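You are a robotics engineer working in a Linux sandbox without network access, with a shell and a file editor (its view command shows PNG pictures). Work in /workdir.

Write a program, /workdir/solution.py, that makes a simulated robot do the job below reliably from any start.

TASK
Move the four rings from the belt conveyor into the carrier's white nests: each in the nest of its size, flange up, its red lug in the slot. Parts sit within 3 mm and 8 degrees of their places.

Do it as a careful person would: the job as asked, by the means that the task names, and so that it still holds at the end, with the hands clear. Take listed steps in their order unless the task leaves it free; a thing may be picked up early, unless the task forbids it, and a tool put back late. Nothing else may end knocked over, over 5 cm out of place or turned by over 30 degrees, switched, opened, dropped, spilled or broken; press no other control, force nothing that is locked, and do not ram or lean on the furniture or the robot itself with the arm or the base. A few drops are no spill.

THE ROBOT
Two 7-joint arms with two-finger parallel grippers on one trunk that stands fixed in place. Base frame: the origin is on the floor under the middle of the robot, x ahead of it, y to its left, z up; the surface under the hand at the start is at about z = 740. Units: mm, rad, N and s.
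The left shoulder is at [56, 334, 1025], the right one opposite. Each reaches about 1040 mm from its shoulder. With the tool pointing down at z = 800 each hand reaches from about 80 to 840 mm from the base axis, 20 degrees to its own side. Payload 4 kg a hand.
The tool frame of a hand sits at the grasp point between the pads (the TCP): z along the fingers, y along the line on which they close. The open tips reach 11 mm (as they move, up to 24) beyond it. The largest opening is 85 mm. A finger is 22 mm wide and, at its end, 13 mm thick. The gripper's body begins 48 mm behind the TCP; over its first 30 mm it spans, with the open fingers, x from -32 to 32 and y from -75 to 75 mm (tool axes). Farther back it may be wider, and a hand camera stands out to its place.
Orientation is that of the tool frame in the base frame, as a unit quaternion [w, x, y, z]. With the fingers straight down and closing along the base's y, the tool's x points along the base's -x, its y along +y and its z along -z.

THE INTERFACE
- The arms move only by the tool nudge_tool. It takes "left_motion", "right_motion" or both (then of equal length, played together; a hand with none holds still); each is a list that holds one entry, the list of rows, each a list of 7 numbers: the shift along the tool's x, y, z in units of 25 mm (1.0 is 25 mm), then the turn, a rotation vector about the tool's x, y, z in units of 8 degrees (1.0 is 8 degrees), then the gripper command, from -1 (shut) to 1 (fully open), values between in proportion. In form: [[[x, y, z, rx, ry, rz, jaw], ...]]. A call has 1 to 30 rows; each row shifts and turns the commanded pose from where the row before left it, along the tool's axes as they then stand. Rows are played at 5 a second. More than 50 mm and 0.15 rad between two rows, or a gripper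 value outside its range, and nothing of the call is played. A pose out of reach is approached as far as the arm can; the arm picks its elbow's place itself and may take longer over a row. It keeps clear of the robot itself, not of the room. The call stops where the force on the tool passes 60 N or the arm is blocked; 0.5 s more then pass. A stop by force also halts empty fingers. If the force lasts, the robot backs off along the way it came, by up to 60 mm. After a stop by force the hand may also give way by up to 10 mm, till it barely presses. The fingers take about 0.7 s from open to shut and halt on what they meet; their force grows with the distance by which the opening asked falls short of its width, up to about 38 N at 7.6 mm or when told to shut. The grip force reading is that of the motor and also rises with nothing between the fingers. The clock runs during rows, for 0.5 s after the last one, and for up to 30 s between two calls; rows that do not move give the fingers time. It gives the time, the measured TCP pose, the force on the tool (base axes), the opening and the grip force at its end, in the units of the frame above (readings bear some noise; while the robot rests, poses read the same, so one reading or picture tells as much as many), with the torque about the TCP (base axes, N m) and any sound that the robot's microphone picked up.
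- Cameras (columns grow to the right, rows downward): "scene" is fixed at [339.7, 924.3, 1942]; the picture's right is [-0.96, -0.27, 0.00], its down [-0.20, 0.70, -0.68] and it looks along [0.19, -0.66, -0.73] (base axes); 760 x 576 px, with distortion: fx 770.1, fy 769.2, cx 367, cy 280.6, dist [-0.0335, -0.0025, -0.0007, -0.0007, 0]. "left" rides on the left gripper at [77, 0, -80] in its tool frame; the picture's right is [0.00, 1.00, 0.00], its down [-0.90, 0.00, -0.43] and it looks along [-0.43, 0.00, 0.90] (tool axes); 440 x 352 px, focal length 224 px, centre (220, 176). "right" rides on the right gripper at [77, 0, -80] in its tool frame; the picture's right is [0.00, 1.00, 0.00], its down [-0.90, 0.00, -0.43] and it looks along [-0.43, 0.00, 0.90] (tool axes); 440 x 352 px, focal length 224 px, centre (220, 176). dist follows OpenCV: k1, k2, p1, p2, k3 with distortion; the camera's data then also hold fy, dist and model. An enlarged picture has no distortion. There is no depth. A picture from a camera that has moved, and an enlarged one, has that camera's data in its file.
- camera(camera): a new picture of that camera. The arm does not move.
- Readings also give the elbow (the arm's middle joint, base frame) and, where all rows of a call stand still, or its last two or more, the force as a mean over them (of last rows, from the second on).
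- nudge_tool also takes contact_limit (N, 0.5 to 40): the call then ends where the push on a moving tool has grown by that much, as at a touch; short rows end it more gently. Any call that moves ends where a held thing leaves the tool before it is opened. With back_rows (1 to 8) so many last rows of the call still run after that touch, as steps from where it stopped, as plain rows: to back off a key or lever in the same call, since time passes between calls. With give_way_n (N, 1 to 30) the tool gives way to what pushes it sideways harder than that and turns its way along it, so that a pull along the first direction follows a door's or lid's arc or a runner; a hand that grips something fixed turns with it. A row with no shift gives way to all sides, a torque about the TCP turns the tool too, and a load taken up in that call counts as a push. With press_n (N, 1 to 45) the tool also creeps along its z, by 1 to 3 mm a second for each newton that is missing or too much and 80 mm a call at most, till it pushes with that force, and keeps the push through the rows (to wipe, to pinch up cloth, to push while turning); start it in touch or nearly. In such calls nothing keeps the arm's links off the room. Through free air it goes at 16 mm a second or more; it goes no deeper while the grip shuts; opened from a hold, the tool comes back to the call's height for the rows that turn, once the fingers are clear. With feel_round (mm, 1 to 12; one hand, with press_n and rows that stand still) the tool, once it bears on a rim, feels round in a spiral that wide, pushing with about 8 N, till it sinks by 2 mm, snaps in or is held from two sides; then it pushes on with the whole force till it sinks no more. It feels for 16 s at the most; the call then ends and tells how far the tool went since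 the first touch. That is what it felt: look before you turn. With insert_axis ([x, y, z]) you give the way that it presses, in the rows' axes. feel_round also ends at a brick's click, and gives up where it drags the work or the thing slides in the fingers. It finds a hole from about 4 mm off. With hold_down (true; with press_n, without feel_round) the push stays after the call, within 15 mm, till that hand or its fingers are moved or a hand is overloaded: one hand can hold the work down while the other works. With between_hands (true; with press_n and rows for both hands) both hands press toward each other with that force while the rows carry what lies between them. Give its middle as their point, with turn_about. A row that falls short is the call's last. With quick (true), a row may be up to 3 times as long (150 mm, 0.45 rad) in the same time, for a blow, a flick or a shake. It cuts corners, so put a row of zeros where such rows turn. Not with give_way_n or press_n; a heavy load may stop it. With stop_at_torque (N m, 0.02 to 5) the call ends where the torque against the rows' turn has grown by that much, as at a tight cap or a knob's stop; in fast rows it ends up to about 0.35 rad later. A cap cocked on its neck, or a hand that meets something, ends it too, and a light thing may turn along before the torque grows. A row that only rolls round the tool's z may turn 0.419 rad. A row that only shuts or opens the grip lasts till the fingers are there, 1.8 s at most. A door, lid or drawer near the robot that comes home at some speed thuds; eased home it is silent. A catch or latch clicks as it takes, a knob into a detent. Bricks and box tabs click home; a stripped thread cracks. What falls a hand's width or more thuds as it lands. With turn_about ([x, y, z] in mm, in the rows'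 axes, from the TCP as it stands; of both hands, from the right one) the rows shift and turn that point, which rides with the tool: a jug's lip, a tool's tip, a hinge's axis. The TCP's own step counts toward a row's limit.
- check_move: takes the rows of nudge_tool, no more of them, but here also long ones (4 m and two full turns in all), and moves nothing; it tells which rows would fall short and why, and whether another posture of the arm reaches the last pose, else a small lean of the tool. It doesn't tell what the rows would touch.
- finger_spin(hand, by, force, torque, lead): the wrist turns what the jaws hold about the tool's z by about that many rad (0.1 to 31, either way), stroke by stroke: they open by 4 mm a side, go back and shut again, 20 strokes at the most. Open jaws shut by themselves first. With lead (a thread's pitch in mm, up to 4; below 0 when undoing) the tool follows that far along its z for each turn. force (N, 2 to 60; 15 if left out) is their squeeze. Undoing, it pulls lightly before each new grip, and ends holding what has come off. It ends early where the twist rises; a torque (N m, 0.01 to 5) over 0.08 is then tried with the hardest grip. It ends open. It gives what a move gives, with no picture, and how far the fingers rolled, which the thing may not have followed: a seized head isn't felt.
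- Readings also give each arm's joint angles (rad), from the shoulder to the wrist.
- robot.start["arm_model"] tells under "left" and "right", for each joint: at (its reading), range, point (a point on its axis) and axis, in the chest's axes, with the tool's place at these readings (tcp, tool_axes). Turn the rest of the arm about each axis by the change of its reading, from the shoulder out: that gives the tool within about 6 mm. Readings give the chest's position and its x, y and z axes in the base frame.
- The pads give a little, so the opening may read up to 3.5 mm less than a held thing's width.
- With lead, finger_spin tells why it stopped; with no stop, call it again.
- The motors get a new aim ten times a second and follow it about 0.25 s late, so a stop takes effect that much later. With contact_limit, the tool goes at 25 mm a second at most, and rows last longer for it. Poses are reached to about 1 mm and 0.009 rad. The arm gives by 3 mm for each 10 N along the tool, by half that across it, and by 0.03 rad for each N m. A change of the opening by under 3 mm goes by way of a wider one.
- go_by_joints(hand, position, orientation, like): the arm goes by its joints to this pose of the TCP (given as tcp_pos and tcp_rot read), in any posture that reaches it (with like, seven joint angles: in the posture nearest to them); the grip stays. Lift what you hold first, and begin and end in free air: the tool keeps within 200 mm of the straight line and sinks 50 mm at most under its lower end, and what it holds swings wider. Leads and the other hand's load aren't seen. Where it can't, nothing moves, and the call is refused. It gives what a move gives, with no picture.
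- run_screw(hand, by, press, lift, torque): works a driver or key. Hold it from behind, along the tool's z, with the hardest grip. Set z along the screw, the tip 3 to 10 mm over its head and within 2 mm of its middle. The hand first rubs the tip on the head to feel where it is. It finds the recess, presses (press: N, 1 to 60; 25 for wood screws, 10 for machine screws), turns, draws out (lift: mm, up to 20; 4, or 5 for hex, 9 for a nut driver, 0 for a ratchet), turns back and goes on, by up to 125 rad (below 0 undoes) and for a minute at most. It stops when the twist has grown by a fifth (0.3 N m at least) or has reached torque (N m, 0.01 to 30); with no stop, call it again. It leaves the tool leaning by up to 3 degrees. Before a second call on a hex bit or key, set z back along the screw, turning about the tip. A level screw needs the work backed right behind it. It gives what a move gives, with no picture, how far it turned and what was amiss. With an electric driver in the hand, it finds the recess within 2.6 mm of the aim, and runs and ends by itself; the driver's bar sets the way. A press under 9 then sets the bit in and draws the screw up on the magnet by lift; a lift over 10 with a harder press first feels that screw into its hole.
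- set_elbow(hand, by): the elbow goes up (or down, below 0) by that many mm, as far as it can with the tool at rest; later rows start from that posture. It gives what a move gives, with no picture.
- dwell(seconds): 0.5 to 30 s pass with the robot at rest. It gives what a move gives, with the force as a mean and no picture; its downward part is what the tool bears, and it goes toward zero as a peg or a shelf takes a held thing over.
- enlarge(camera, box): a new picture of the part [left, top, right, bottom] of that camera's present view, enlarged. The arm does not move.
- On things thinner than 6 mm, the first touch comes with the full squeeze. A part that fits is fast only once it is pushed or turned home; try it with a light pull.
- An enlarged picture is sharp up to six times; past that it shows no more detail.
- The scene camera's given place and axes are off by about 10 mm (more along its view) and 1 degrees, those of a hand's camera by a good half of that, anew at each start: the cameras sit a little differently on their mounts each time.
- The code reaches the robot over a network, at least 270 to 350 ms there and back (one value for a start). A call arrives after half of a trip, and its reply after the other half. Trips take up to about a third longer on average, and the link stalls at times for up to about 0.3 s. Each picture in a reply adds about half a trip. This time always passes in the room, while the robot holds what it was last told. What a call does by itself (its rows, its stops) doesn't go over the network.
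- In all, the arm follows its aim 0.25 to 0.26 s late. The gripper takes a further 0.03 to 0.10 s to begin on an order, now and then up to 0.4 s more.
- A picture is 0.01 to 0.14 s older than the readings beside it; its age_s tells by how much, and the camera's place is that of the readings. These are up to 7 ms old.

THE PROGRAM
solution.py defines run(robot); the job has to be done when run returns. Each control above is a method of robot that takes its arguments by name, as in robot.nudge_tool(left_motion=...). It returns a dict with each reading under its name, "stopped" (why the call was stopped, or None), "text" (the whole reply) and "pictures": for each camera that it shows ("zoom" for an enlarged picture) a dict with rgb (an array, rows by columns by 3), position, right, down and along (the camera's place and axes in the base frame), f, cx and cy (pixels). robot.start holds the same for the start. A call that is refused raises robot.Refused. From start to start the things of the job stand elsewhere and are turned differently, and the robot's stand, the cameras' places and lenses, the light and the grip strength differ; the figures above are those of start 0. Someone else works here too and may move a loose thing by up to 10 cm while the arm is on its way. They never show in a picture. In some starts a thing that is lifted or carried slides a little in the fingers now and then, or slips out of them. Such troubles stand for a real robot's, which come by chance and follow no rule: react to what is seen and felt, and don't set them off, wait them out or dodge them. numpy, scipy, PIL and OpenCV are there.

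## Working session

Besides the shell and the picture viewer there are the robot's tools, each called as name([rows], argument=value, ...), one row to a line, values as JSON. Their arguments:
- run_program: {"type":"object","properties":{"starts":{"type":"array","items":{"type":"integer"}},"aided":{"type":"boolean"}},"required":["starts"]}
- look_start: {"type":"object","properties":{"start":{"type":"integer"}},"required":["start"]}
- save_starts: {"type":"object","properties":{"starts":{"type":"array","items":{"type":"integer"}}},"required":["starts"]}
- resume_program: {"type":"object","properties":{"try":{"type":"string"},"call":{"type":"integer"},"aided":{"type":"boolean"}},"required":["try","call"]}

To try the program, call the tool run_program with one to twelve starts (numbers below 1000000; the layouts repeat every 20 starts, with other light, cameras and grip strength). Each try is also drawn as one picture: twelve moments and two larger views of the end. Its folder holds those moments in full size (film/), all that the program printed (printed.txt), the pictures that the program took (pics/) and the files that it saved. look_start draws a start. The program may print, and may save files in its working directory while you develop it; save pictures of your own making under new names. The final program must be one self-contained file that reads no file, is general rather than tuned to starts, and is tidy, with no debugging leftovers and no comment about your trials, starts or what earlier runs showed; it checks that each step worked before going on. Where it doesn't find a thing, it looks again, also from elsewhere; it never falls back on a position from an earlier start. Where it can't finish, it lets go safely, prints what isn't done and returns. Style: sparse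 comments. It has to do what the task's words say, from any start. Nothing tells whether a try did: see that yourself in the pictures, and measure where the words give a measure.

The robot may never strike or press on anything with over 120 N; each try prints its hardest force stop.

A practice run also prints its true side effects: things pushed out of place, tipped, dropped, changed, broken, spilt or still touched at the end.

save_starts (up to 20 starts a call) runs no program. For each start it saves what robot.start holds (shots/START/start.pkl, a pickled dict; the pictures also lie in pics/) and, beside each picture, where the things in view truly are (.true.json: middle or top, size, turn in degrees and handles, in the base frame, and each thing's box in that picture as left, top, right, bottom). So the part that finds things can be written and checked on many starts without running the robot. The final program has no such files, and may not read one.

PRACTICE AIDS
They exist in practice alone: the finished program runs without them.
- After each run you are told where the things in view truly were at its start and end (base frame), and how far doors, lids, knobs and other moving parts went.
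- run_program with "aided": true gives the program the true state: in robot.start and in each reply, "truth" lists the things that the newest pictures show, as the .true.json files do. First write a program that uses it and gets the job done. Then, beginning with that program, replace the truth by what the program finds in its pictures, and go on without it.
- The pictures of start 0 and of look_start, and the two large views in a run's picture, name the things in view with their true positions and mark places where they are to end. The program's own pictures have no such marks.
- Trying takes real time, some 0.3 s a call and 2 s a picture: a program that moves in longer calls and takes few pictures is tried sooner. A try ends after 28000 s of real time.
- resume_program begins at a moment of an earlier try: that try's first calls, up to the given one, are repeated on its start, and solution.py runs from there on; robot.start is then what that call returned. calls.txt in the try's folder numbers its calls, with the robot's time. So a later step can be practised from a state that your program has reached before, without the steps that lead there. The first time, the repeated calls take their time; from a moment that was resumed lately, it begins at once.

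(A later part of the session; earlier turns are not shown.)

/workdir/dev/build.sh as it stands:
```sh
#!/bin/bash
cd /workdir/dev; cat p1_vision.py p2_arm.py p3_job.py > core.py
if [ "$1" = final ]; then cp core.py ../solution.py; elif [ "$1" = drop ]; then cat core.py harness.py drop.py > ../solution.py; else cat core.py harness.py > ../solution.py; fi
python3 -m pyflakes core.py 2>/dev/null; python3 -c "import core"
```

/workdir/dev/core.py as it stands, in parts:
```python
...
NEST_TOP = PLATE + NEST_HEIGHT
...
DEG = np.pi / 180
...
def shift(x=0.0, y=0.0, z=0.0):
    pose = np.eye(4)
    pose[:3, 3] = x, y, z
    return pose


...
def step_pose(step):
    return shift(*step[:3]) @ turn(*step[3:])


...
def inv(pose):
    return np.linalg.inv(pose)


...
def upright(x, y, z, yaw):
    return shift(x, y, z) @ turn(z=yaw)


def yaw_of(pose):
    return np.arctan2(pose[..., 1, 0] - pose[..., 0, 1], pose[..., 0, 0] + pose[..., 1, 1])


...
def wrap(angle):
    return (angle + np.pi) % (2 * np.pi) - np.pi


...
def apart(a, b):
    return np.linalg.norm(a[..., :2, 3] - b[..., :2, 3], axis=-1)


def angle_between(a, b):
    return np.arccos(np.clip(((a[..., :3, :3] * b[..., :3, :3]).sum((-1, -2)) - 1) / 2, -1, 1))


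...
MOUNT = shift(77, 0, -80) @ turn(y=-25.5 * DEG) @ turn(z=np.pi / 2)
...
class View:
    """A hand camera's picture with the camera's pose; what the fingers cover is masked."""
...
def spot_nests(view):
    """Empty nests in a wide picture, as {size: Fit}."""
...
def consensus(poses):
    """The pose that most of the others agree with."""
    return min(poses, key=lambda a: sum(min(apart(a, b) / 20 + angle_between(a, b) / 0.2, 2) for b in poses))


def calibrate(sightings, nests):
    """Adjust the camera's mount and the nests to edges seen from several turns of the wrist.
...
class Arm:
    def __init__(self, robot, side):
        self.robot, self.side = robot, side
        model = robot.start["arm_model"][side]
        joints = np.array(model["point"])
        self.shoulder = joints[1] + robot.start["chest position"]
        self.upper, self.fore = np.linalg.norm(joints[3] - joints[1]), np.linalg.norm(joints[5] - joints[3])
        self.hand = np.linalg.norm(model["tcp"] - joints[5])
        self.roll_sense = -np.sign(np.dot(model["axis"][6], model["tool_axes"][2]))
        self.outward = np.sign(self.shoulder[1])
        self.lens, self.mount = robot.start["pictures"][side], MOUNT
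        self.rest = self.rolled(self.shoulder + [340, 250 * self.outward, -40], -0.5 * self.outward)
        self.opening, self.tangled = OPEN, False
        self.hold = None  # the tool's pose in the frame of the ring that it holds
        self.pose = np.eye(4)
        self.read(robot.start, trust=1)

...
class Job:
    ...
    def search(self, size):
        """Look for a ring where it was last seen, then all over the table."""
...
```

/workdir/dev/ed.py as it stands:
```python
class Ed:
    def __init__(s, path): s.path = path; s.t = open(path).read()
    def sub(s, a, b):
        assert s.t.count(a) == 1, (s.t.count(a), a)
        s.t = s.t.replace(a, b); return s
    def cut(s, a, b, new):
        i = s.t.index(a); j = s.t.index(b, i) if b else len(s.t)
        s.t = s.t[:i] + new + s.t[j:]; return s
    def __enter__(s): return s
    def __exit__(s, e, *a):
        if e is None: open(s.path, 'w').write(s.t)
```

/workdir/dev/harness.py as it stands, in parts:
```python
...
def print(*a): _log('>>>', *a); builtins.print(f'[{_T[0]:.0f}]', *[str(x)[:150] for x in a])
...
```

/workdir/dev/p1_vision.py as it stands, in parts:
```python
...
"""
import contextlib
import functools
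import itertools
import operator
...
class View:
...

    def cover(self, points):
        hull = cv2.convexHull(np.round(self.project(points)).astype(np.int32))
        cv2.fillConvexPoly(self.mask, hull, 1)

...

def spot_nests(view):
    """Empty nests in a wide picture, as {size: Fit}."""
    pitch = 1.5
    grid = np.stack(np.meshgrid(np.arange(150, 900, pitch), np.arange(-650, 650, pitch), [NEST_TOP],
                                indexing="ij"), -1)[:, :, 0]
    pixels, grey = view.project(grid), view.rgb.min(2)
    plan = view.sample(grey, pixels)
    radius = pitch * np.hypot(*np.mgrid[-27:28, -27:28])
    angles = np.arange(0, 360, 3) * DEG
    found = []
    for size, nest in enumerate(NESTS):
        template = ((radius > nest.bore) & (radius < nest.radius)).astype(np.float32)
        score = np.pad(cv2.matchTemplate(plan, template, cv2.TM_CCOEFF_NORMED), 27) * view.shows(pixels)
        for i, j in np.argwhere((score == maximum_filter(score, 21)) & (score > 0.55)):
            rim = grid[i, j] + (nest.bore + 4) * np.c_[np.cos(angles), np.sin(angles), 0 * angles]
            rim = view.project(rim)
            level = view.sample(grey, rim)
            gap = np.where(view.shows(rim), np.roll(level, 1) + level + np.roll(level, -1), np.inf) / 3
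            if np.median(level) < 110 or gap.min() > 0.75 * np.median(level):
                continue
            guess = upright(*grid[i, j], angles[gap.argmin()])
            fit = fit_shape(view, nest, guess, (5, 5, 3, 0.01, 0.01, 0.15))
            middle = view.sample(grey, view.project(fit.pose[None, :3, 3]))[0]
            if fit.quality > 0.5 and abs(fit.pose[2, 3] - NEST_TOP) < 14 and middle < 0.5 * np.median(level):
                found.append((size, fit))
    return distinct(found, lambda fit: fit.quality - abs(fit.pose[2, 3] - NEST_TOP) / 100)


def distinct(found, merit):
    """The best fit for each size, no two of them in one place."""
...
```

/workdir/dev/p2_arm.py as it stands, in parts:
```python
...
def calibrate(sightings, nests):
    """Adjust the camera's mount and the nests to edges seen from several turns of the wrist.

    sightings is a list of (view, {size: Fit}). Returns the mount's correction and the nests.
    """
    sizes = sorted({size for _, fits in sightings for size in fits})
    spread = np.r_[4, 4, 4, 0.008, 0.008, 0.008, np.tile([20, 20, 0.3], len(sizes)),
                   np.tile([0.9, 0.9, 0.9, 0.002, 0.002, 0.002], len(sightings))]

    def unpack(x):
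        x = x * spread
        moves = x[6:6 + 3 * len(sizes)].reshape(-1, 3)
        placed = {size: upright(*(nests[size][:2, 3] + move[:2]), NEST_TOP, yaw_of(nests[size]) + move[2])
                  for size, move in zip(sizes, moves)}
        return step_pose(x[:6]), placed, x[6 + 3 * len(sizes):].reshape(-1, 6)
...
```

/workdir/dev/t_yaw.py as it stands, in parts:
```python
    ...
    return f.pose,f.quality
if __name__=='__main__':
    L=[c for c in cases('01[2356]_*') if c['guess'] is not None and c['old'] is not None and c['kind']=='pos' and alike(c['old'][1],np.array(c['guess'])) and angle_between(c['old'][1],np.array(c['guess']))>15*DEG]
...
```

View /tmp/chk.png

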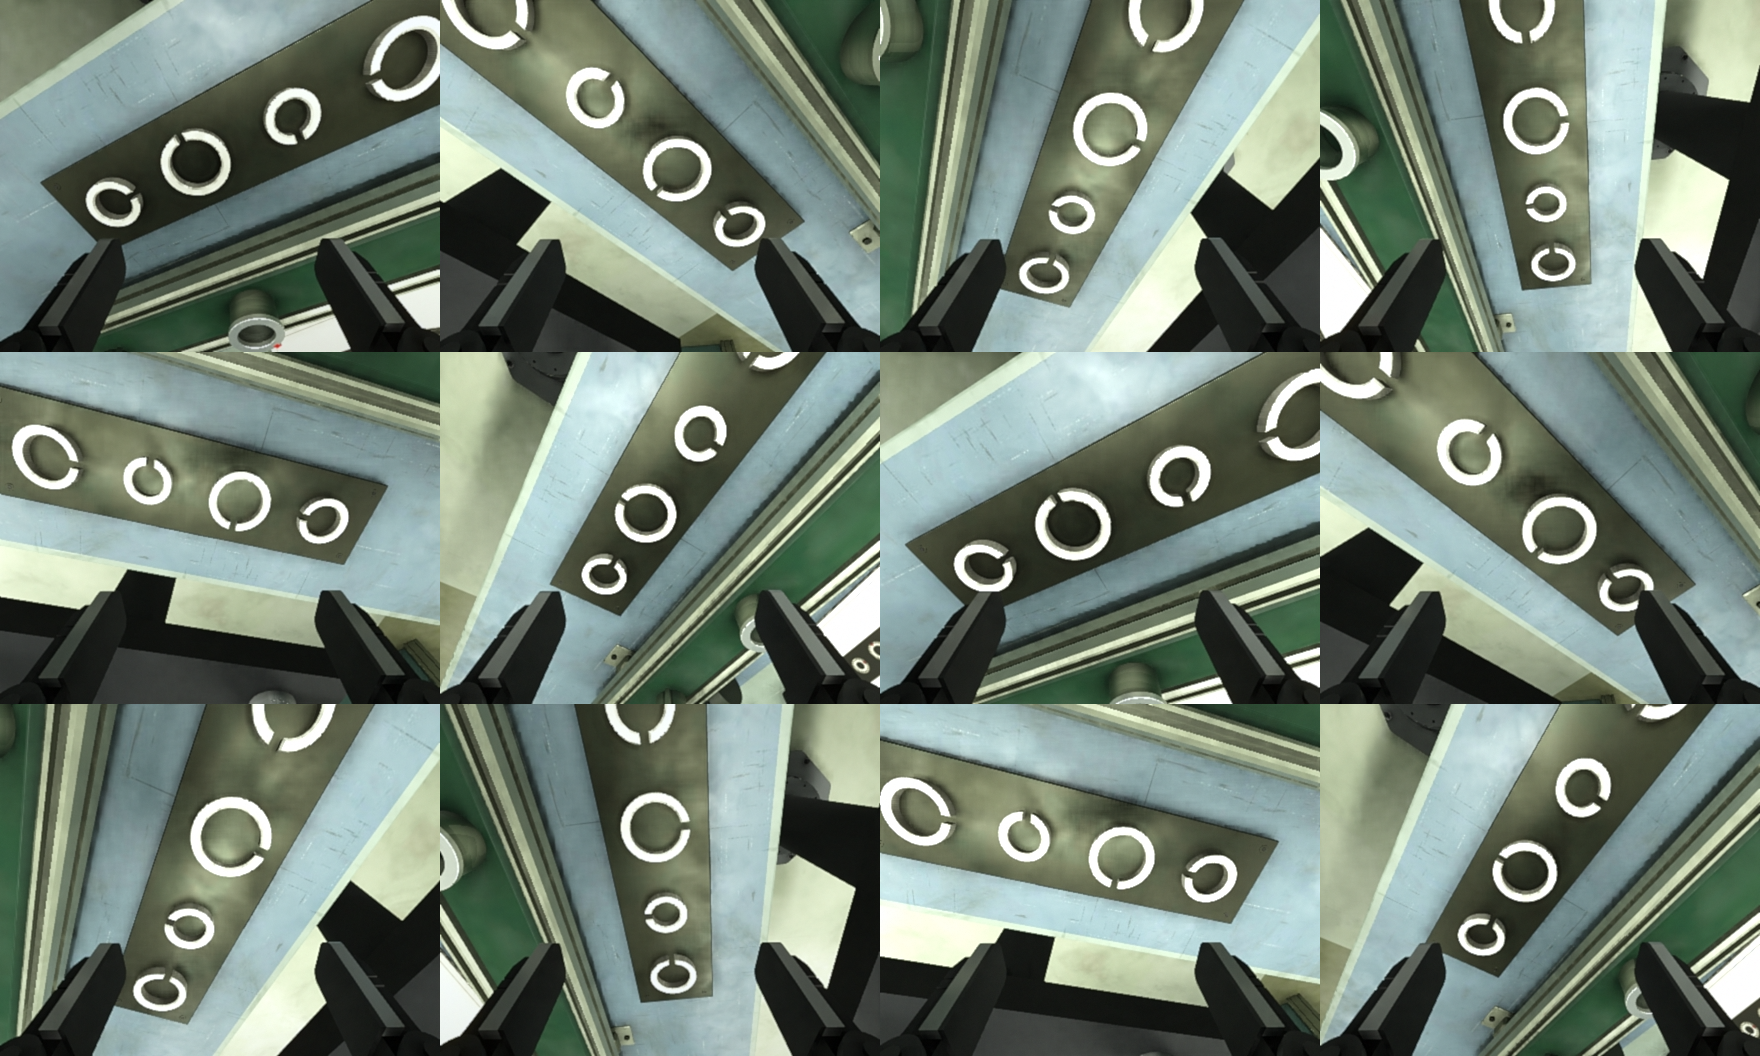

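```bash
cd /workdir/dev; cat > t_cal.py <<'E'
import sys, json, glob, numpy as np
import core
from core import *
from PIL import Image
def load(path):
    d=json.load(open(path.replace('.png','.json'))); d['rgb']=np.array(Image.open(path).convert('RGB'))
    cam=shift(*d['position']); cam[:3,:3]=Rotation.from_matrix(np.array([d['right'],d['down'],d['along']]).T).as_matrix()
    return View(d,cam@inv(MOUNT),MOUNT,85)
ls=core.least_squares
def spy(f,x):
    r=ls(f,x); print('   rms %.2f'%np.sqrt(np.mean(r.fun**2)),'x',r.x[:6].round(1),'nests',abs(r.x[6:18]).max().round(1),'max',abs(r.x).max().round(1)); return r
core.least_squares=spy
if __name__=='__main__':
    ps=sorted(glob.glob('../runs/028_start322/pics/*_right.png'))[-12:]
    true={0:upright(455,-50,NEST_TOP,0),1:upright(455,-250,NEST_TOP,np.pi/2),2:upright(455,50,NEST_TOP,-np.pi/2),3:upright(455,-150,NEST_TOP,np.pi)}
    for k in range(0,12,3):
        S=[]
        for p in ps[k:k+3]:
            v=load(p); f=spot_nests(v); S.append((v,f))
            print(p[-13:],{s:(round(x.quality,2),(x.pose[:3,3]-true[s][:3,3]).round(0).tolist(),round(wrap(yaw_of(x.pose)-yaw_of(true[s]))/DEG)) for s,x in sorted(f.items())})
        S=[(v,f) for v,f in S if len(f)>1]
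        if len(S)>1: print(calibrate(S,true) is not None)
E
python3 t_cal.py
```

```text
022_right.png {2: (np.float64(0.52), [2.0, -316.0, -1.0], -180)}
024_right.png {}
027_right.png {3: (np.float64(0.5), [-0.0, 224.0, 0.0], 89)}
030_right.png {3: (np.float64(0.62), [0.0, -2.0, 14.0], -1)}
032_right.png {2: (np.float64(0.53), [0.0, 5.0, 14.0], 0), 3: (np.float64(0.63), [-0.0, 2.0, 13.0], 0)}
035_right.png {1: (np.float64(0.57), [2.0, 200.0, -8.0], -90)}
037_right.png {0: (np.float64(0.62), [-1.0, -1.0, 13.0], 0)}
040_right.png {}
042_right.png {1: (np.float64(0.5), [-0.0, 213.0, -1.0], -91), 3: (np.float64(0.54), [1.0, 222.0, 1.0], 89)}
045_right.png {3: (np.float64(0.55), [3.0, 222.0, -1.0], 89)}
047_right.png {}
050_right.png {1: (np.float64(0.59), [2.0, 202.0, -8.0], -90), 2: (np.float64(0.5), [-0.0, -317.0, -1.0], 180)}
```

```bash
cd /workdir/dev; cat harness.py; ls ../runs | wc -l; ls ../runs | sed 's/_start.*//' | sort | uniq -c | tr '\n' ' '; grep -h -i -E "mount|calib" ../runs/025_start200/log.txt | head; nproc
```

```text
# ---- development harness
import pickle, time, functools
np.set_printoptions(precision=2, suppress=True, linewidth=200)
import builtins
_LOG = open('log.txt', 'w') if __name__ != 'core' else None
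def _log(*a): builtins.print(*a, file=_LOG, flush=True)
def print(*a): _log('>>>', *a); builtins.print(f'[{_T[0]:.0f}]', *[str(x)[:150] for x in a])
_REC = []
_T = [0.0]
def _p(T):
    return f"({T[0,3]:.1f},{T[1,3]:.1f},{T[2,3]:.1f} yaw {yaw_of(T if T[2,2]>0 else T@DOWN)/DEG:.1f} tilt {tilt_of(T)/DEG:.1f})"
def _f(x):
    if isinstance(x, Fit): return f"q{x.quality:.2f}{_p(x.pose)}c{np.round(apply(x.pose, MIDDLE),1)}"
    if isinstance(x, Plan): return f"{x.arm.side} cost {x.grip.cost:.1f} w{x.grip.width} o{x.grip.opening} hold{_p(x.grip.hold)} tool{_p(x.tool)}"
    if isinstance(x, np.ndarray) and x.shape == (4, 4): return _p(x)
    if isinstance(x, dict): return '{' + ', '.join(f"{k}:{_f(v)}" for k, v in x.items()) + '}'
    if isinstance(x, tuple): return '(' + ', '.join(_f(v) for v in x) + ')'
    if isinstance(x, list): return '[' + ', '.join(_f(v) for v in x) + ']' if len(x) < 5 else f'[{len(x)} items]'
    if isinstance(x, (Arm, View, Job)): return ''
    if isinstance(x, float): return f'{x:.2f}'
    return str(x)
def _slim(a):
    if isinstance(a, View):
        return dict(view=1, rgb=a.rgb.astype(np.uint8), f=a.f, centre=a.centre, tool=a.tool, pose=a.pose, mask=a.mask.copy(), explained=a.explained.copy())
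    if isinstance(a, (Job, Arm)) or callable(a): return None
    if isinstance(a, Fit): return ('fit', a.pose, a.quality)
    if isinstance(a, dict): return {k: _slim(v) for k, v in a.items()}
    if isinstance(a, (tuple, list, type({}.values()))): return [_slim(v) for v in a]
    if isinstance(a, Shape): return (type(a).__name__, a.bore)
    return a
def _wrap(owner, name, record=False, enter=False):
    fn = owner[name] if isinstance(owner, dict) else getattr(owner, name, None)
    if fn is None: return
    def w(*a, **k):
        t = time.process_time()
        if enter: _log(f"[{_T[0]:.0f}] {name}...", [_f(x) for x in a[1:]])
        try:
            r = fn(*a, **k)
        except Setback as e:
            _log(f"[{_T[0]:.0f}] {name} SETBACK {e}"); raise
        tag = f' R{len(_REC)}' if record else ''
        _log(f"[{_T[0]:.0f}] {name}{tag} -> {_f(r)} ({time.process_time()-t:.1f}s)")
        if record: _REC.append((name, _T[0], _slim(a), _slim(r), _TRUTH[0]))
        return r
    if isinstance(owner, dict): owner[name] = w
    else: setattr(owner, name, w)
_TRUTH = [None]
for _n in ('spot_nests', 'spot_rings', 'spot_belt', 'spot_barrier', 'locate'):
    if _n in globals(): _wrap(globals(), _n, True)
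for _n in ('calibrate', 'level'): _wrap(globals(), _n)
for _n in ('plan', 'sight', 'confirm', 'way', 'check'): _wrap(Job, _n)
for _n in ('pick', 'insert', 'advance', 'search', 'shed', 'deliver', 'push'): _wrap(Job, _n, enter=True)
_wrap(Job, 'hunt', True)
class _Spy:
    def __init__(s, robot):
        s._r = robot; s.start = dict(robot.start); s.Refused = robot.Refused; s.n = 0
        if 'arm_model' not in s.start:
            import json
            s.start['arm_model'] = json.loads('{"left": {"at": [-0.33249, 0.42935, -0.73915, 1.61321, 0.30369, 1.21737, 2.67402], "range": [[-3.05433, 3.05433], [-2.19911, 2.19911], [-3.05433, 3.05433], [0.03491, 2.53073], [-3.05433, 3.05433], [-2.04204, 2.04204], [-3.05433, 3.05433]], "point": [[60.0, 330.0, -128.4], [58.2, 335.1, 0.0], [139.0, 369.7, 191.3], [219.6, 392.5, 384.3], [392.0, 298.7, 314.0], [480.7, 253.7, 277.4], [480.6, 253.6, 109.9]], "axis": [[0.0, 0.0, -1.0], [-0.3263, 0.9453, 0.0], [0.3935, 0.1359, 0.9092], [0.3378, 0.8985, -0.2805], [0.8375, -0.4229, -0.346], [0.4508, 0.8926, 0.0002], [0.0002, 0.0001, -1.0]], "slides": [false, false, false, false, false, false, false], "tcp": [480.6, 253.6, -32.1], "tool_axes": [[-1.0, 0.0001, -0.0002], [0.0001, 1.0, 0.0001], [0.0002, 0.0001, -1.0]]}, "right": {"at": [-0.36792, 0.31765, -1.01142, 1.51617, 0.26965, 1.4556, 2.48954], "range": [[-3.05433, 3.05433], [-2.19911, 2.19911], [-3.05433, 3.05433], [0.03491, 2.53073], [-3.05433, 3.05433], [-2.04204, 2.04204], [-3.05433, 3.05433]], "point": [[60.0, -330.0, -128.4], [58.1, -335.0, 0.0], [117.1, -364.6, 199.9], [174.8, -383.2, 401.4], [335.9, -252.6, 379.4], [419.5, -188.6, 367.4], [419.5, -188.3, 199.9]], "axis": [[0.0, 0.0, 1.0], [0.3596, 0.9331, 0.0], [-0.2914, 0.1123, -0.95], [-0.5605, 0.7847, 0.2647], [-0.7899, -0.6026, 0.1135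], [-0.6065, 0.7951, 0.0001], [-0.0011, -0.0009, 1.0]], "slides": [false, false, false, false, false, false, false], "tcp": [419.7, -188.2, 57.9], "tool_axes": [[-1.0, 0.0003, -0.0011], [0.0003, 1.0, 0.0009], [0.0011, 0.0009, -1.0]]}}')
        if 'left' not in s.start.get('pictures', {}) or 'right' not in s.start['pictures']:
            s.start['pictures'] = {c: robot.camera(camera=c)['pictures'][c] for c in ('left', 'right')}
    def __getattr__(s, name):
        def call(**k):
            r = getattr(s._r, name)(**k); s.n += 1
            if 'time' in r: _T[0] = r['time']
            if name == 'nudge_tool':
                h = 'left' if 'left_motion' in k else 'right'
                extra = {a: b for a, b in r.items() if not a.startswith(('left_', 'right_', 'chest', 'left joints', 'right joints')) and a not in ('text', 'time', 'pictures', 'truth') and b}
                _log(f"   #{s.n} {h[0]} {len(k[h+'_motion'][0])}r", r[h + '_tcp_pos'], 'F', r[h + '_contact_force'], 'w', r[h + '_width'], 'q', np.round(r[h + '_joint angles'], 1), k.get('contact_limit', ''), str(extra)[:230] if extra else '')
            elif name == 'check_move':
                if 'fall short' in r['text']: _log(f"   #{s.n}", name, r['text'][:300])
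            elif name not in ('camera', 'enlarge'): _log(f"   #{s.n}", name, r.get('time'), r.get('stopped'))
            if 'truth' in r and name in ('enlarge', 'camera'):
                _TRUTH[0] = [t for t in r['truth'] if 'ring' in t['name']]
                if name == 'enlarge': _log(f'   #{s.n} zoom', [(t['name'][:8], t['centre'], t['yaw'], t['tilt']) for t in _TRUTH[0]])
            return r
        return call
_run = run
def run(robot):
    try:
        _run(_Spy(robot))
    finally:
        pickle.dump(_REC, open('rec.pkl', 'wb'))
123
      1 002       1 003       1 004       1 005       1 006       2 007      12 008       1 009       1 010       7 011       6 012       6 013       1 014      12 015       6 016      12 017       4 024      12 025      12 026      12 027      12 028 [17] calibrate -> ((-0.3,1.4,4.1 yaw -0.1 tilt 0.3), {0:(504.7,-49.4,762.5 yaw 0.1 tilt 0.0), 1:(504.4,-249.4,762.5 yaw 90.3 tilt 0.0), 2:(504.9,50.7,762.5 yaw -90.2 tilt 0.0), 3:(504.5,-149.4,762.5 yaw 179.8 tilt 0.0)}) (0.1s)
[44] calibrate -> ((-0.8,6.6,-1.4 yaw -0.1 tilt 0.6), {0:(505.0,-49.4,762.5 yaw -0.2 tilt 0.0), 1:(504.4,-249.2,762.5 yaw 89.7 tilt 0.0), 2:(505.4,50.6,762.5 yaw -90.4 tilt 0.0), 3:(504.7,-149.4,762.5 yaw 179.8 tilt 0.0)}) (0.2s)
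2
```

```bash
cd /workdir/dev; python3 - <<'E'
import re,glob,numpy as np
np.set_printoptions(precision=1,suppress=True,linewidth=200)
seen={}
for f in sorted(glob.glob('../runs/*/log.txt')):
    s=f.split('start')[1].split('/')[0]
    L=[l for l in open(f) if 'calibrate ->' in l]
    v=[re.search(r'-> \(\(([-\d.]+),([-\d.]+),([-\d.]+) yaw ([-\d.]+) tilt ([-\d.]+)',l) for l in L]
    if None in v: print(f,'None',len(L))
    v=[list(map(float,m.groups())) for m in v if m]
    if len(v)==2: seen[s]=v
a=np.array(list(seen.values())).reshape(-1,5)
print(len(a),'std',a.std(0),'mean',a.mean(0),'max',abs(a).max(0))
print(np.sort(a[:,2]))
print(np.sort(a[:,0])[[0,1,2,-3,-2,-1]],np.sort(a[:,1])[[0,1,2,-3,-2,-1]])
E
cat t_sc.py | head -30; cat t_start.py
```

```text
../runs/008_start0/log.txt None 3
../runs/008_start11/log.txt None 3
../runs/008_start12/log.txt None 3
../runs/008_start13/log.txt None 3
../runs/008_start6/log.txt None 3
../runs/008_start7/log.txt None 3
../runs/008_start8/log.txt None 3
../runs/008_start9/log.txt None 3
../runs/010_start0/log.txt None 3
../runs/011_start11/log.txt None 3
../runs/011_start13/log.txt None 3
../runs/011_start8/log.txt None 3
../runs/011_start9/log.txt None 3
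../runs/013_start15/log.txt None 3
../runs/026_start215/log.txt None 3
152 std [3.3 3.5 5.6 0.2 0.2] mean [-0.1 -0.1  0.3 -0.   0.4] max [ 9.9 10.  16.   0.5  1. ]
[-16.  -14.1 -13.4 -11.8 -11.8 -11.5 -10.6 -10.3 -10.1  -9.2  -8.3  -8.1  -6.6  -6.4  -6.4  -6.3  -6.2  -5.7  -5.7  -5.6  -5.5  -5.4  -5.3  -5.2  -5.   -4.9  -4.8  -4.8  -4.7  -4.6  -4.5  -4.5  -4.3
  -4.   -3.9  -3.9  -3.5  -3.5  -3.4  -3.3  -3.3  -3.1  -2.9  -2.8  -2.6  -2.6  -2.5  -2.5  -2.5  -2.3  -2.2  -2.1  -2.   -1.9  -1.9  -1.8  -1.6  -1.4  -1.3  -1.3  -1.2  -1.1  -1.   -1.   -0.7  -0.5
  -0.4   0.   -0.    0.1   0.2   0.4   0.5   0.6   0.6   0.6   0.7   0.8   0.9   0.9   0.9   0.9   0.9   1.2   1.4   1.4   1.6   1.6   1.7   1.7   1.9   1.9   1.9   2.    2.3   2.3   2.4   2.5   2.7
   2.7   3.    3.3   3.4   3.5   3.5   3.5   3.6   3.6   3.7   3.7   3.8   3.9   4.    4.1   4.1   4.2   4.5   4.6   4.7   4.9   4.9   4.9   5.    5.    5.3   5.4   5.4   5.5   5.6   5.8   5.8   5.8
   6.7   6.9   7.    7.2   7.3   7.3   8.    8.    8.1   8.3   8.4   8.6   8.8   9.8   9.9  10.4  10.8  12.2  12.9  13.2]
[-9.9 -8.4 -6.4  6.8  6.8  7.8] [-10.   -9.7  -8.7   7.    7.1   7.6]
from ds import *
D=pickle.load(open('/tmp/cands.pkl','rb')); X,Y,I=pickle.load(open('/tmp/feats.pkl','rb'))
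q0,qw,qs,qmin,qsmin,qc,qcmin,cap,L=X.T
capt=np.minimum(.08*cap,.3*cap)
def ev(name,S,show=False):
    pos=[];neg=[];wrong=[]
    for k,(c,r) in enumerate(D):
        m=np.where(I[:,0]==k)[0]; b=m[S[m].argmax()]
        if c['kind']=='neg': neg.append((S[b],k,I[b,1]))
        elif Y[b]: pos.append((S[b],k,I[b,1]))
        else: wrong.append((S[b],k,I[b,1],Y[m].any()))
    P=np.array([p[0] for p in pos]);N=np.array([p[0] for p in neg])
    print(f'{name:14s} right {len(pos)} pos pct1/5/20 {np.percentile(P,[1,5,20]).round(2)} neg pct 80/95/100 {np.percentile(N,[80,95,100]).round(2)} miss@neg97 {(P<np.percentile(N,97)).sum()} wrong',np.round(sorted(w[0] for w in wrong),2))
    return pos,neg,wrong
for n,S in dict(q0=q0,qw=qw,qs=qs,qmin=qmin,qsmin=qsmin,qc=qc,qcmin=qcmin,w_min=(qw+qmin)/2,s_min=(qs+qsmin)/2,c_min=(qc+qcmin)/2,mix=(qw+qcmin)/2).items(): r=ev(n,S+capt*.7)
pos,neg,wrong=ev('x',(qs+qsmin)/2+capt*.7)
ims=[]
for s,k,j,*e in sorted(neg)[::-1][:6]+sorted(wrong)[::-1][:8]+sorted(pos)[:6]:
    c,r=D[k]; ims.append(draw(mkview(c['view']),[(RINGS[c['size']],r[j][1],(0,255,0))],f"{c['run'][4:]} {c['i']} {c['kind']} s{c['size']} {s:.2f} {e}",(360,288)))
sheet(ims,'/tmp/rv.png',5)
import pickle, json, time, sys
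exec(open('p1_vision.py').read())
np.set_printoptions(precision=2, suppress=True, linewidth=200)
def campose(P):
    T=np.eye(4);T[:3,:3]=Rotation.from_matrix(np.array([P['right'],P['down'],P['along']]).T).as_matrix();T[:3,3]=P['position'];return T
acc=[]
for s in range(20):
    d=pickle.load(open(f'../shots/{s}/start.pkl','rb'))
    T={}
    for c in ('scene','left','right'):
        for t in json.load(open(f'../shots/{s}/pics/000_{c}.true.json'))['things']: T[t['name']]=t
    c=T['nest carrier']['centre']
    for h in ('left','right'):
        P=d['pictures'][h];t0=time.time()
        tool=campose(P)@inv(MOUNT)
        q=d[h+'_tcp_rot'];rd=np.eye(4);rd[:3,:3]=Rotation.from_quat(np.roll(q,-1)).as_matrix();rd[:3,3]=d[h+'_tcp_pos'];acc.append(step_between(rd,tool))
        v=View(P,tool,MOUNT,85)
        N=spot_nests(v);t1=time.time();R=spot_rings(v,range(4),BELT);t2=time.time();C=spot_conveyor(v)
        o=''
        for k,f in sorted(N.items()):
            e=f.pose[:3,3]-[c[0],c[1]+(50,-150,150,-50)[k],762.5];ey=wrap(yaw_of(f.pose)-(0,90,-90,180)[k]*DEG)/DEG
            o+=f' N{k}:{f.quality:.2f}'+(f'!!{e}{ey:.0f}' if np.hypot(*e[:2])>18 or abs(ey)>8 else '')
        for k,f in sorted(R.items()):
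            t=T[NAMES[k]+' lugged ring'];e=f.pose[:3,3]-t['centre']-[0,0,17];ey=wrap(yaw_of(f.pose)-t['yaw']*DEG)/DEG
            o+=f' R{k}:{f.quality:.2f}'+(f'!!{e}{ey:.0f}' if np.hypot(*e[:2])>18 or abs(ey)>8 else '')
        if C is not None: o+=f' C{C[:2,3]-[c[0]+160,c[1]-350]} {yaw_of(C)/DEG:.0f}'
        print(s,h[0],o)
print(np.mean(acc,0)*[1,1,1,57,57,57],np.std(acc,0)*[1,1,1,57,57,57],t1-t0,t2-t1,time.time()-t2)
```

```bash
cd /workdir/dev; cp p1_vision.py p1_vision_v4.py; cp p2_arm.py p2_arm_v4.py; cp p3_job.py p3_job_v4.py
grep -h "spot_nests" ../runs/026_start215/log.txt | cut -c1-60,300-; grep -l dist ../runs/*/pics/*_left.json ../runs/*/pics/*_right.json ../shots/*/pics/*_left.json ../shots/*/pics/*_right.json 2>/dev/null | wc -l
python3 - <<'E'
from ed import Ed
with Ed('p1_vision.py') as e:
    e.sub('import contextlib\n','import contextlib\nimport copy\n')
    e.sub('''    def cover(self, points):''','''    def advanced(self, depth):
        """The same picture, taken as from a camera that sits so much farther along its view."""
        view = copy.copy(self)
        view.pose = self.pose @ shift(z=depth)
        view.eye = view.pose[:3, 3]
        return view

    def cover(self, points):''')
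    e.sub('''def spot_nests(view):
    """Empty nests in a wide picture, as {size: Fit}."""
''','''def match_nests(view):
''')
    e.sub('''    return distinct(found, lambda fit: fit.quality - abs(fit.pose[2, 3] - NEST_TOP) / 100)

''','''    return distinct(found, nest_merit)


def nest_merit(fit):
    return fit.quality - abs(fit.pose[2, 3] - NEST_TOP) / 100


def spot_nests(view):
    """Empty nests in a wide picture, as {size: Fit}.

    A camera that sits off along its view mistakes one size for the next, so several depths are tried.
    """
    return max((match_nests(view.advanced(depth)) for depth in (0, -10, 10, -20, 20)),
               key=lambda fits: sum(map(nest_merit, fits.values())))

''')
with Ed('p2_arm.py') as e:
    e.sub('np.r_[4, 4, 4, 0.008','np.r_[4, 4, 7, 0.008')
E
./build.sh; time python3 t_cal.py
```

```text
[0] spot_nests R0 -> {2:q0.61(408.4,110.7,758.5 yaw -90.9 ti
[0] spot_nests R1 -> {1:q0.74(401.2,-197.4,763.1 yaw 90.8 ti
[12] spot_nests R2 -> {2:q0.64(408.2,94.4,762.7 yaw -89.3 ti
[22] spot_nests R3 -> {2:q0.75(397.5,-86.1,775.9 yaw -179.5 
[27] spot_nests R4 -> {} (0.2s)
[32] spot_nests R5 -> {3:q0.62(408.2,-104.4,758.3 yaw 178.3 
[34] spot_nests R6 -> {0:q0.61(412.5,-2.5,762.0 yaw -1.7 til
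[38] spot_nests R7 -> {1:q0.57(398.0,-203.0,759.3 yaw 90.1 t
[43] spot_nests R8 -> {2:q0.58(403.5,104.9,760.8 yaw -92.5 t
[62] spot_nests R12 -> {2:q0.71(401.7,102.9,760.8 yaw -90.5 
[67] spot_nests R13 -> {0:q0.64(409.7,1.1,762.4 yaw 1.0 tilt
[71] spot_nests R14 -> {3:q0.62(404.3,-104.8,761.4 yaw 179.6
0
022_right.png {0: (np.float64(0.78), [4.0, -4.0, -1.0], 0), 1: (np.float64(0.7), [3.0, -3.0, 3.0], 0), 2: (np.float64(0.82), [5.0, -4.0, -4.0], -1), 3: (np.float64(0.8), [3.0, -4.0, 1.0], 0)}
024_right.png {0: (np.float64(0.75), [-5.0, -3.0, -0.0], 0), 1: (np.float64(0.66), [-6.0, -1.0, 0.0], 0), 2: (np.float64(0.53), [-4.0, -4.0, 0.0], -1), 3: (np.float64(0.74), [-6.0, -2.0, -1.0], -1)}
027_right.png {0: (np.float64(0.69), [-1.0, 6.0, 3.0], -2), 1: (np.float64(0.5), [-3.0, 8.0, -3.0], 0), 2: (np.float64(0.76), [-1.0, 7.0, 3.0], -1), 3: (np.float64(0.79), [-2.0, 8.0, -0.0], -1)}
   rms 0.51 x [-0.2 -0.7  2.4  1.6  1.4  0.7] nests 0.1 max 2.4
True
030_right.png {0: (np.float64(0.66), [2.0, 4.0, 3.0], -2), 1: (np.float64(0.56), [1.0, 7.0, -0.0], 0), 2: (np.float64(0.64), [2.0, 5.0, 2.0], 0), 3: (np.float64(0.61), [2.0, 6.0, 0.0], -1)}
032_right.png {0: (np.float64(0.73), [-7.0, -0.0, 0.0], -1), 1: (np.float64(0.75), [-8.0, 1.0, -1.0], 1), 2: (np.float64(0.79), [-7.0, -1.0, 1.0], 0), 3: (np.float64(0.7), [-8.0, 0.0, -1.0], 0)}
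035_right.png {0: (np.float64(0.74), [2.0, -8.0, 1.0], 0), 1: (np.float64(0.79), [1.0, -6.0, 4.0], 2), 3: (np.float64(0.61), [2.0, -8.0, 1.0], 0)}
   rms 0.54 x [-0.  -1.1  2.5  0.9  1.   0.5] nests 0.1 max 2.5
True
037_right.png {0: (np.float64(0.73), [5.0, -5.0, -2.0], 0), 1: (np.float64(0.72), [4.0, -4.0, 2.0], 1), 2: (np.float64(0.61), [6.0, -6.0, -3.0], 0), 3: (np.float64(0.79), [5.0, -5.0, -0.0], 0)}
040_right.png {0: (np.float64(0.79), [-4.0, -4.0, -0.0], 0), 3: (np.float64(0.82), [-5.0, -4.0, -1.0], 0)}
042_right.png {0: (np.float64(0.73), [-0.0, 5.0, 2.0], -2), 2: (np.float64(0.79), [0.0, 5.0, 3.0], -1), 3: (np.float64(0.82), [-1.0, 6.0, -1.0], 0)}
   rms 0.52 x [-0.1 -0.7  2.3  1.6  1.1  0.5] nests 0.1 max 2.3
True
045_right.png {0: (np.float64(0.76), [2.0, 7.0, 2.0], -2), 2: (np.float64(0.79), [3.0, 7.0, 2.0], 0), 3: (np.float64(0.8), [1.0, 8.0, -0.0], -1)}
047_right.png {0: (np.float64(0.69), [-6.0, 1.0, 2.0], 0), 1: (np.float64(0.58), [-7.0, 3.0, 0.0], 0), 2: (np.float64(0.58), [-6.0, 1.0, 1.0], 0), 3: (np.float64(0.58), [-7.0, 2.0, 0.0], -1)}
050_right.png {0: (np.float64(0.83), [2.0, -7.0, -1.0], 0), 1: (np.float64(0.81), [0.0, -5.0, 3.0], 0), 3: (np.float64(0.72), [1.0, -6.0, 1.0], 0)}
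   rms 0.54 x [-0.  -0.7  2.5  1.6  1.   0.5] nests 0.1 max 2.5
True
real	0m17.459s
user	0m17.484s
sys	0m0.642s
```

```bash
cd /workdir/dev; cat > t_cal2.py <<'E'
import sys, json, glob, re, numpy as np, pickle
import core
from core import *
from PIL import Image
np.set_printoptions(precision=1,suppress=True,linewidth=200)
CAR={}
for s in range(20):
    for c in ('scene','left','right'):
        for t in json.load(open(f'../shots/{s}/pics/000_{c}.true.json'))['things']:
            if t['name']=='nest carrier': CAR[s]=t['centre']
def truth(s):
    c=CAR[s%20]; return {k:upright(c[0],c[1]+(50,-150,150,-50)[k],NEST_TOP,(0,90,-90,180)[k]*DEG) for k in range(4)}
def load(path,err=np.eye(4)):
    d=json.load(open(path.replace('.png','.json'))); d['rgb']=np.array(Image.open(path).convert('RGB'))
    cam=shift(*d['position']); cam[:3,:3]=Rotation.from_matrix(np.array([d['right'],d['down'],d['along']]).T).as_matrix()
    return View(d,cam@inv(MOUNT),MOUNT@err,85)
def calpics(run,side):
    out=[]
    for p in sorted(glob.glob(f'{run}/pics/*_{side}.png'))[1:12]:
        d=json.load(open(p.replace('.png','.json')))
        if abs(d['along'][2]+0.903)<0.01 and abs(d['position'][2]-982)<4: out.append(p)
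    return out[:3]
ls=core.least_squares; last={}
def spy(f,x):
    r=ls(f,x); last['rms']=np.sqrt(np.mean(r.fun**2)); last['max']=abs(r.x).max(); return r
core.least_squares=spy
def cal(views,nests0):
    sightings=[(v,spot_nests(v)) for v in views]
    nests={size:consensus([pose]+[fits[size].pose for _,fits in sightings if size in fits]) for size,pose in nests0.items()}
    sightings=[(view,{size:fit for size,fit in fits.items() if apart(fit.pose,nests[size])<35 and angle_between(fit.pose,nests[size])<12*DEG}) for view,fits in sightings]
    sightings=[(v,f) for v,f in sightings if len(f)>1]
    return (calibrate(sightings,nests) if len(sightings)>1 else None),[len(f) for _,f in sightings]
def wrong(fits,T): return {k:(round(f.quality,2),(f.pose[:3,3]-T[k][:3,3]).round().tolist()) for k,f in fits.items() if apart(f.pose,T[k])>45}
if __name__=='__main__':
    part=int(sys.argv[1]); rng=np.random.default_rng(part)
    for run in sorted(glob.glob('../runs/02[5-8]_*'))[part::2]:
        s=int(run.split('start')[1]); T=truth(s); errs={}; out=f'{s}'
        for side in ('left','right'):
            ps=calpics(run,side)
            r,n=cal([load(p) for p in ps],T)
            if r is None: out+=f' {side} BASE FAIL {n} {last}'; errs[side]=np.eye(4); continue
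            base=r[0]; out+=f' | {side[0]} dz {base[2,3]:.0f} rms {last["rms"]:.2f}'
            total=step_pose(np.r_[rng.normal(0,5,2),rng.choice([-1,1])*rng.uniform(12,24),rng.normal(0,0.008,3)])
            errs[side]=base@inv(total)
        first=[spot_nests(load(f'{run}/pics/000_{side}.png',errs[side])) for side in errs]
        N=distinct([i for f in first for i in f.items()],lambda f:f.quality)
        out+=f' | first {len(N)} {wrong(N,T) or ""}'
        nests={**T,**{k:f.pose for k,f in N.items()}}
        for side in errs:
            r,n=cal([load(p,errs[side]) for p in calpics(run,side)],nests)
            if r is None: out+=f' | {side} FAIL {n} {last}'; continue
            nests.update(r[1]); out+=f' | {n} err {max(apart(nests[k],T[k]) for k in T):.1f} x {last["max"]:.1f}'
        print(out,flush=True)
E
export OMP_NUM_THREADS=1 OPENBLAS_NUM_THREADS=1; (python3 t_cal2.py 0 > /tmp/c0.txt 2>&1 & python3 t_cal2.py 1 > /tmp/c1.txt 2>&1; wait); cat /tmp/c0.txt /tmp/c1.txt
```

```text
200 | l dz 4 rms 0.30 | r dz -1 rms 0.37 | first 4  | [4, 3, 3] err 1.6 x 1.7 | [4, 3, 3] err 2.9 x 3.3
202 left BASE FAIL [4] {'rms': np.float64(0.38149510663318126), 'max': np.float64(3.2948568077719966)} | r dz -4 rms 0.40 | first 4  | left FAIL [4] {'rms': np.float64(0.4036648424369932), 'max': np.float64(0.7891168041875078)} | [4, 3, 4] err 2.0 x 3.2
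204 | l dz 9 rms 0.42 | r dz 5 rms 0.37 | first 4  | [4, 3, 3] err 2.7 x 2.8 | [4, 3, 3] err 1.1 x 2.8
206 | l dz -10 rms 0.33 | r dz 2 rms 0.36 | first 4  | [4, 4, 4] err 2.6 x 2.2 | [4, 3, 3] err 1.1 x 2.7
208 | l dz 3 rms 0.40 | r dz -4 rms 0.31 | first 4  | [4, 3, 4] err 1.2 x 2.3 | [4, 3, 4] err 1.3 x 2.0
210 | l dz -1 rms 0.45 | r dz 4 rms 0.55 | first 4  | [4, 2, 4] err 1.8 x 2.0 | [4, 3, 2] err 1.4 x 2.4
212 | l dz 5 rms 0.35 | r dz -3 rms 0.56 | first 4  | [4, 2] err 3.6 x 2.6 | [4, 3, 2] err 1.0 x 2.6
214 | l dz -0 rms 0.55 | r dz 1 rms 0.42 | first 4  | [4, 2] err 3.5 x 3.2 | [4, 3, 3] err 0.6 x 3.4
216 | l dz -6 rms 0.39 | r dz -8 rms 0.46 | first 3  | [4, 3, 3] err 2.8 x 2.5 | [4, 3, 4] err 4.0 x 3.3
218 | l dz 4 rms 0.45 | r dz -2 rms 0.53 | first 3  | [4, 3, 3] err 1.2 x 1.7 | [4, 3, 3] err 0.9 x 2.3
220 | l dz -3 rms 0.55 | r dz 1 rms 0.50 | first 4 {1: (np.float64(0.73), [17.0, 321.0, 3.0]), 2: (np.float64(0.64), [19.0, -159.0, 0.0])} | [3, 3, 3] err 321.0 x 3.2 | [4, 4, 4] err 1.5 x 2.2
222 | l dz 8 rms 0.32 | r dz -6 rms 0.40 | first 4  | [4, 2, 3] err 2.6 x 2.7 | [4, 3, 4] err 0.8 x 3.1
300 | l dz 5 rms 0.58 | r dz -2 rms 0.39 | first 4  | [4, 2, 2] err 2.0 x 2.7 | [3, 2, 3] err 4.5 x 2.4
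302 | l dz 0 rms 0.34 | r dz -6 rms 0.54 | first 4  | [4, 3, 3] err 1.1 x 2.2 | [4, 3, 3] err 2.3 x 2.1
304 | l dz -3 rms 0.36 | r dz 12 rms 0.51 | first 4  | [4, 2] err 1.3 x 3.0 | [4, 3, 3] err 0.7 x 2.4
306 | l dz 9 rms 0.52 | r dz 14 rms 0.55 | first 3 {1: (np.float64(0.72), [-0.0, 289.0, 4.0]), 2: (np.float64(0.71), [1.0, -191.0, 0.0]), 0: (np.float64(0.7), [1.0, -178.0, 4.0])} | [4, 2, 4] err 1.3 x 2.6 | [4, 3, 4] err 1.8 x 2.8
308 | l dz 3 rms 0.39 | r dz 8 rms 0.57 | first 4  | [4, 3, 4] err 1.6 x 2.7 | [4, 2, 4] err 3.3 x 1.9
310 | l dz -2 rms 0.56 | r dz -10 rms 0.53 | first 4  | [4, 3, 3] err 0.7 x 3.2 | [4, 3, 2] err 3.3 x 3.4
312 | l dz 9 rms 0.31 | r dz -11 rms 0.42 | first 4  | [4, 2] err 2.6 x 3.0 | [4, 3, 3] err 4.0 x 2.0
314 | l dz 10 rms 0.40 | r dz 6 rms 0.38 | first 4  | [4, 2, 2] err 3.4 x 2.8 | [4, 3, 3] err 1.7 x 3.0
316 | l dz -15 rms 0.40 | r dz 15 rms 0.57 | first 4  | [4, 4, 3] err 1.9 x 3.0 | [3, 3, 3] err 1.9 x 3.1
318 | l dz -2 rms 0.29 | r dz 1 rms 0.33 | first 4  | [4, 3, 3] err 3.2 x 1.9 | [4, 3, 3] err 2.0 x 3.4
320 left BASE FAIL [3] {'rms': np.float64(0.33242923091485926), 'max': np.float64(3.350515659680415)} | r dz -0 rms 0.32 | first 4  | left FAIL [3] {'rms': np.float64(0.3154631609427942), 'max': np.float64(0.9862303084682119)} | [4, 3, 4] err 0.8 x 2.9
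322 | l dz 6 rms 0.44 | r dz 17 rms 0.51 | first 4  | [4, 3, 3] err 2.7 x 3.3 | [4, 3, 3] err 2.7 x 2.9
201 | l dz 8 rms 0.33 | r dz 6 rms 0.29 | first 4  | [4, 2, 4] err 0.8 x 3.3 | [4, 3, 3] err 1.3 x 1.8
203 | l dz 4 rms 0.33 | r dz 4 rms 0.32 | first 4  | [4, 3, 3] err 0.3 x 1.9 | [4, 3, 3] err 0.6 x 2.7
205 | l dz -1 rms 0.32 | r dz 2 rms 0.40 | first 4  | [4, 2, 3] err 3.2 x 3.4 | [4, 3, 3] err 2.3 x 3.2
207 | l dz 2 rms 0.30 | r dz 2 rms 0.37 | first 4  | [4, 2, 2] err 1.2 x 2.7 | [4, 3, 3] err 1.9 x 2.0
209 | l dz -6 rms 0.38 | r dz 2 rms 0.47 | first 4  | [4, 3, 3] err 1.0 x 1.8 | [4, 3, 3] err 1.4 x 1.7
211 | l dz 2 rms 0.39 | r dz 0 rms 0.56 | first 4  | [4, 3, 3] err 1.8 x 3.1 | [4, 2, 4] err 1.6 x 2.6
213 | l dz 4 rms 0.49 | r dz -6 rms 0.51 | first 4  | [4, 2, 2] err 1.8 x 2.1 | [4, 3, 3] err 2.1 x 2.0
215 | l dz -6 rms 0.54 right BASE FAIL [3] {'rms': np.float64(0.5361413362048911), 'max': np.float64(1.5269919777482346)} | first 3  | [4, 2] err 4.3 x 2.2 | right FAIL [3] {'rms': np.float64(0.5303796590461339), 'max': np.float64(2.185214496836054)}
217 | l dz 5 rms 0.40 | r dz 8 rms 0.40 | first 4  | [3, 4, 3] err 2.6 x 2.8 | [4, 3, 3] err 2.1 x 2.0
219 | l dz -3 rms 0.56 | r dz -7 rms 0.41 | first 4  | [4, 3, 4] err 1.2 x 3.0 | [4, 3, 3] err 1.1 x 2.7
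221 | l dz 2 rms 0.30 | r dz -2 rms 0.45 | first 4 {1: (np.float64(0.79), [11.0, 272.0, 2.0])} | [4, 4, 3] err 0.3 x 3.2 | [4, 3, 3] err 1.3 x 3.0
223 | l dz -16 rms 0.34 | r dz -2 rms 0.53 | first 4  | [4, 3, 3] err 2.8 x 2.5 | [4, 4, 2] err 0.5 x 2.2
301 | l dz -10 rms 0.46 | r dz -3 rms 0.38 | first 4  | [4, 4, 3] err 1.0 x 2.2 | [4, 3, 3] err 0.8 x 3.3
303 | l dz 9 rms 0.42 | r dz -2 rms 0.39 | first 4  | [4, 3, 3] err 1.0 x 3.3 | [4, 4, 4] err 2.8 x 2.4
305 | l dz -5 rms 0.31 | r dz 0 rms 0.48 | first 4  | [4, 2, 2] err 0.9 x 3.0 | [4, 2, 4] err 1.5 x 2.1
307 | l dz 5 rms 0.48 | r dz -6 rms 0.44 | first 4  | [4, 3, 3] err 1.5 x 3.0 | [4, 4, 4] err 1.8 x 3.0
309 | l dz 3 rms 0.34 | r dz 10 rms 0.46 | first 4  | [4, 3, 2] err 1.8 x 2.7 | [4, 3] err 1.8 x 3.0
311 | l dz 4 rms 0.62 | r dz 6 rms 0.47 | first 4  | [4, 2, 3] err 1.7 x 2.7 | [4, 3, 3] err 1.8 x 2.2
313 | l dz -10 rms 0.34 | r dz -0 rms 0.42 | first 4  | [4, 3, 3] err 0.8 x 2.5 | [4, 3, 3] err 1.5 x 2.4
315 | l dz -4 rms 0.47 | r dz -14 rms 0.35 | first 4  | [4, 3, 3] err 1.9 x 2.1 | [4, 4, 3] err 0.9 x 2.4
317 | l dz -7 rms 0.31 | r dz -6 rms 0.41 | first 4  | [4, 2, 2] err 1.9 x 2.1 | [4, 3, 3] err 1.1 x 1.8
319 | l dz 8 rms 0.40 | r dz -9 rms 0.31 | first 4  | [4, 3, 4] err 1.2 x 2.4 | [4, 3, 3] err 1.1 x 2.9
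321 | l dz 1 rms 0.42 | r dz 9 rms 0.49 | first 4  | [4, 4, 3] err 1.0 x 3.1 | [4, 3, 3] err 3.6 x 1.8
323 | l dz 7 rms 0.51 | r dz -0 rms 0.43 | first 4  | [4, 3, 3] err 1.5 x 1.8 | [4, 3, 3] err 1.1 x 2.7
```

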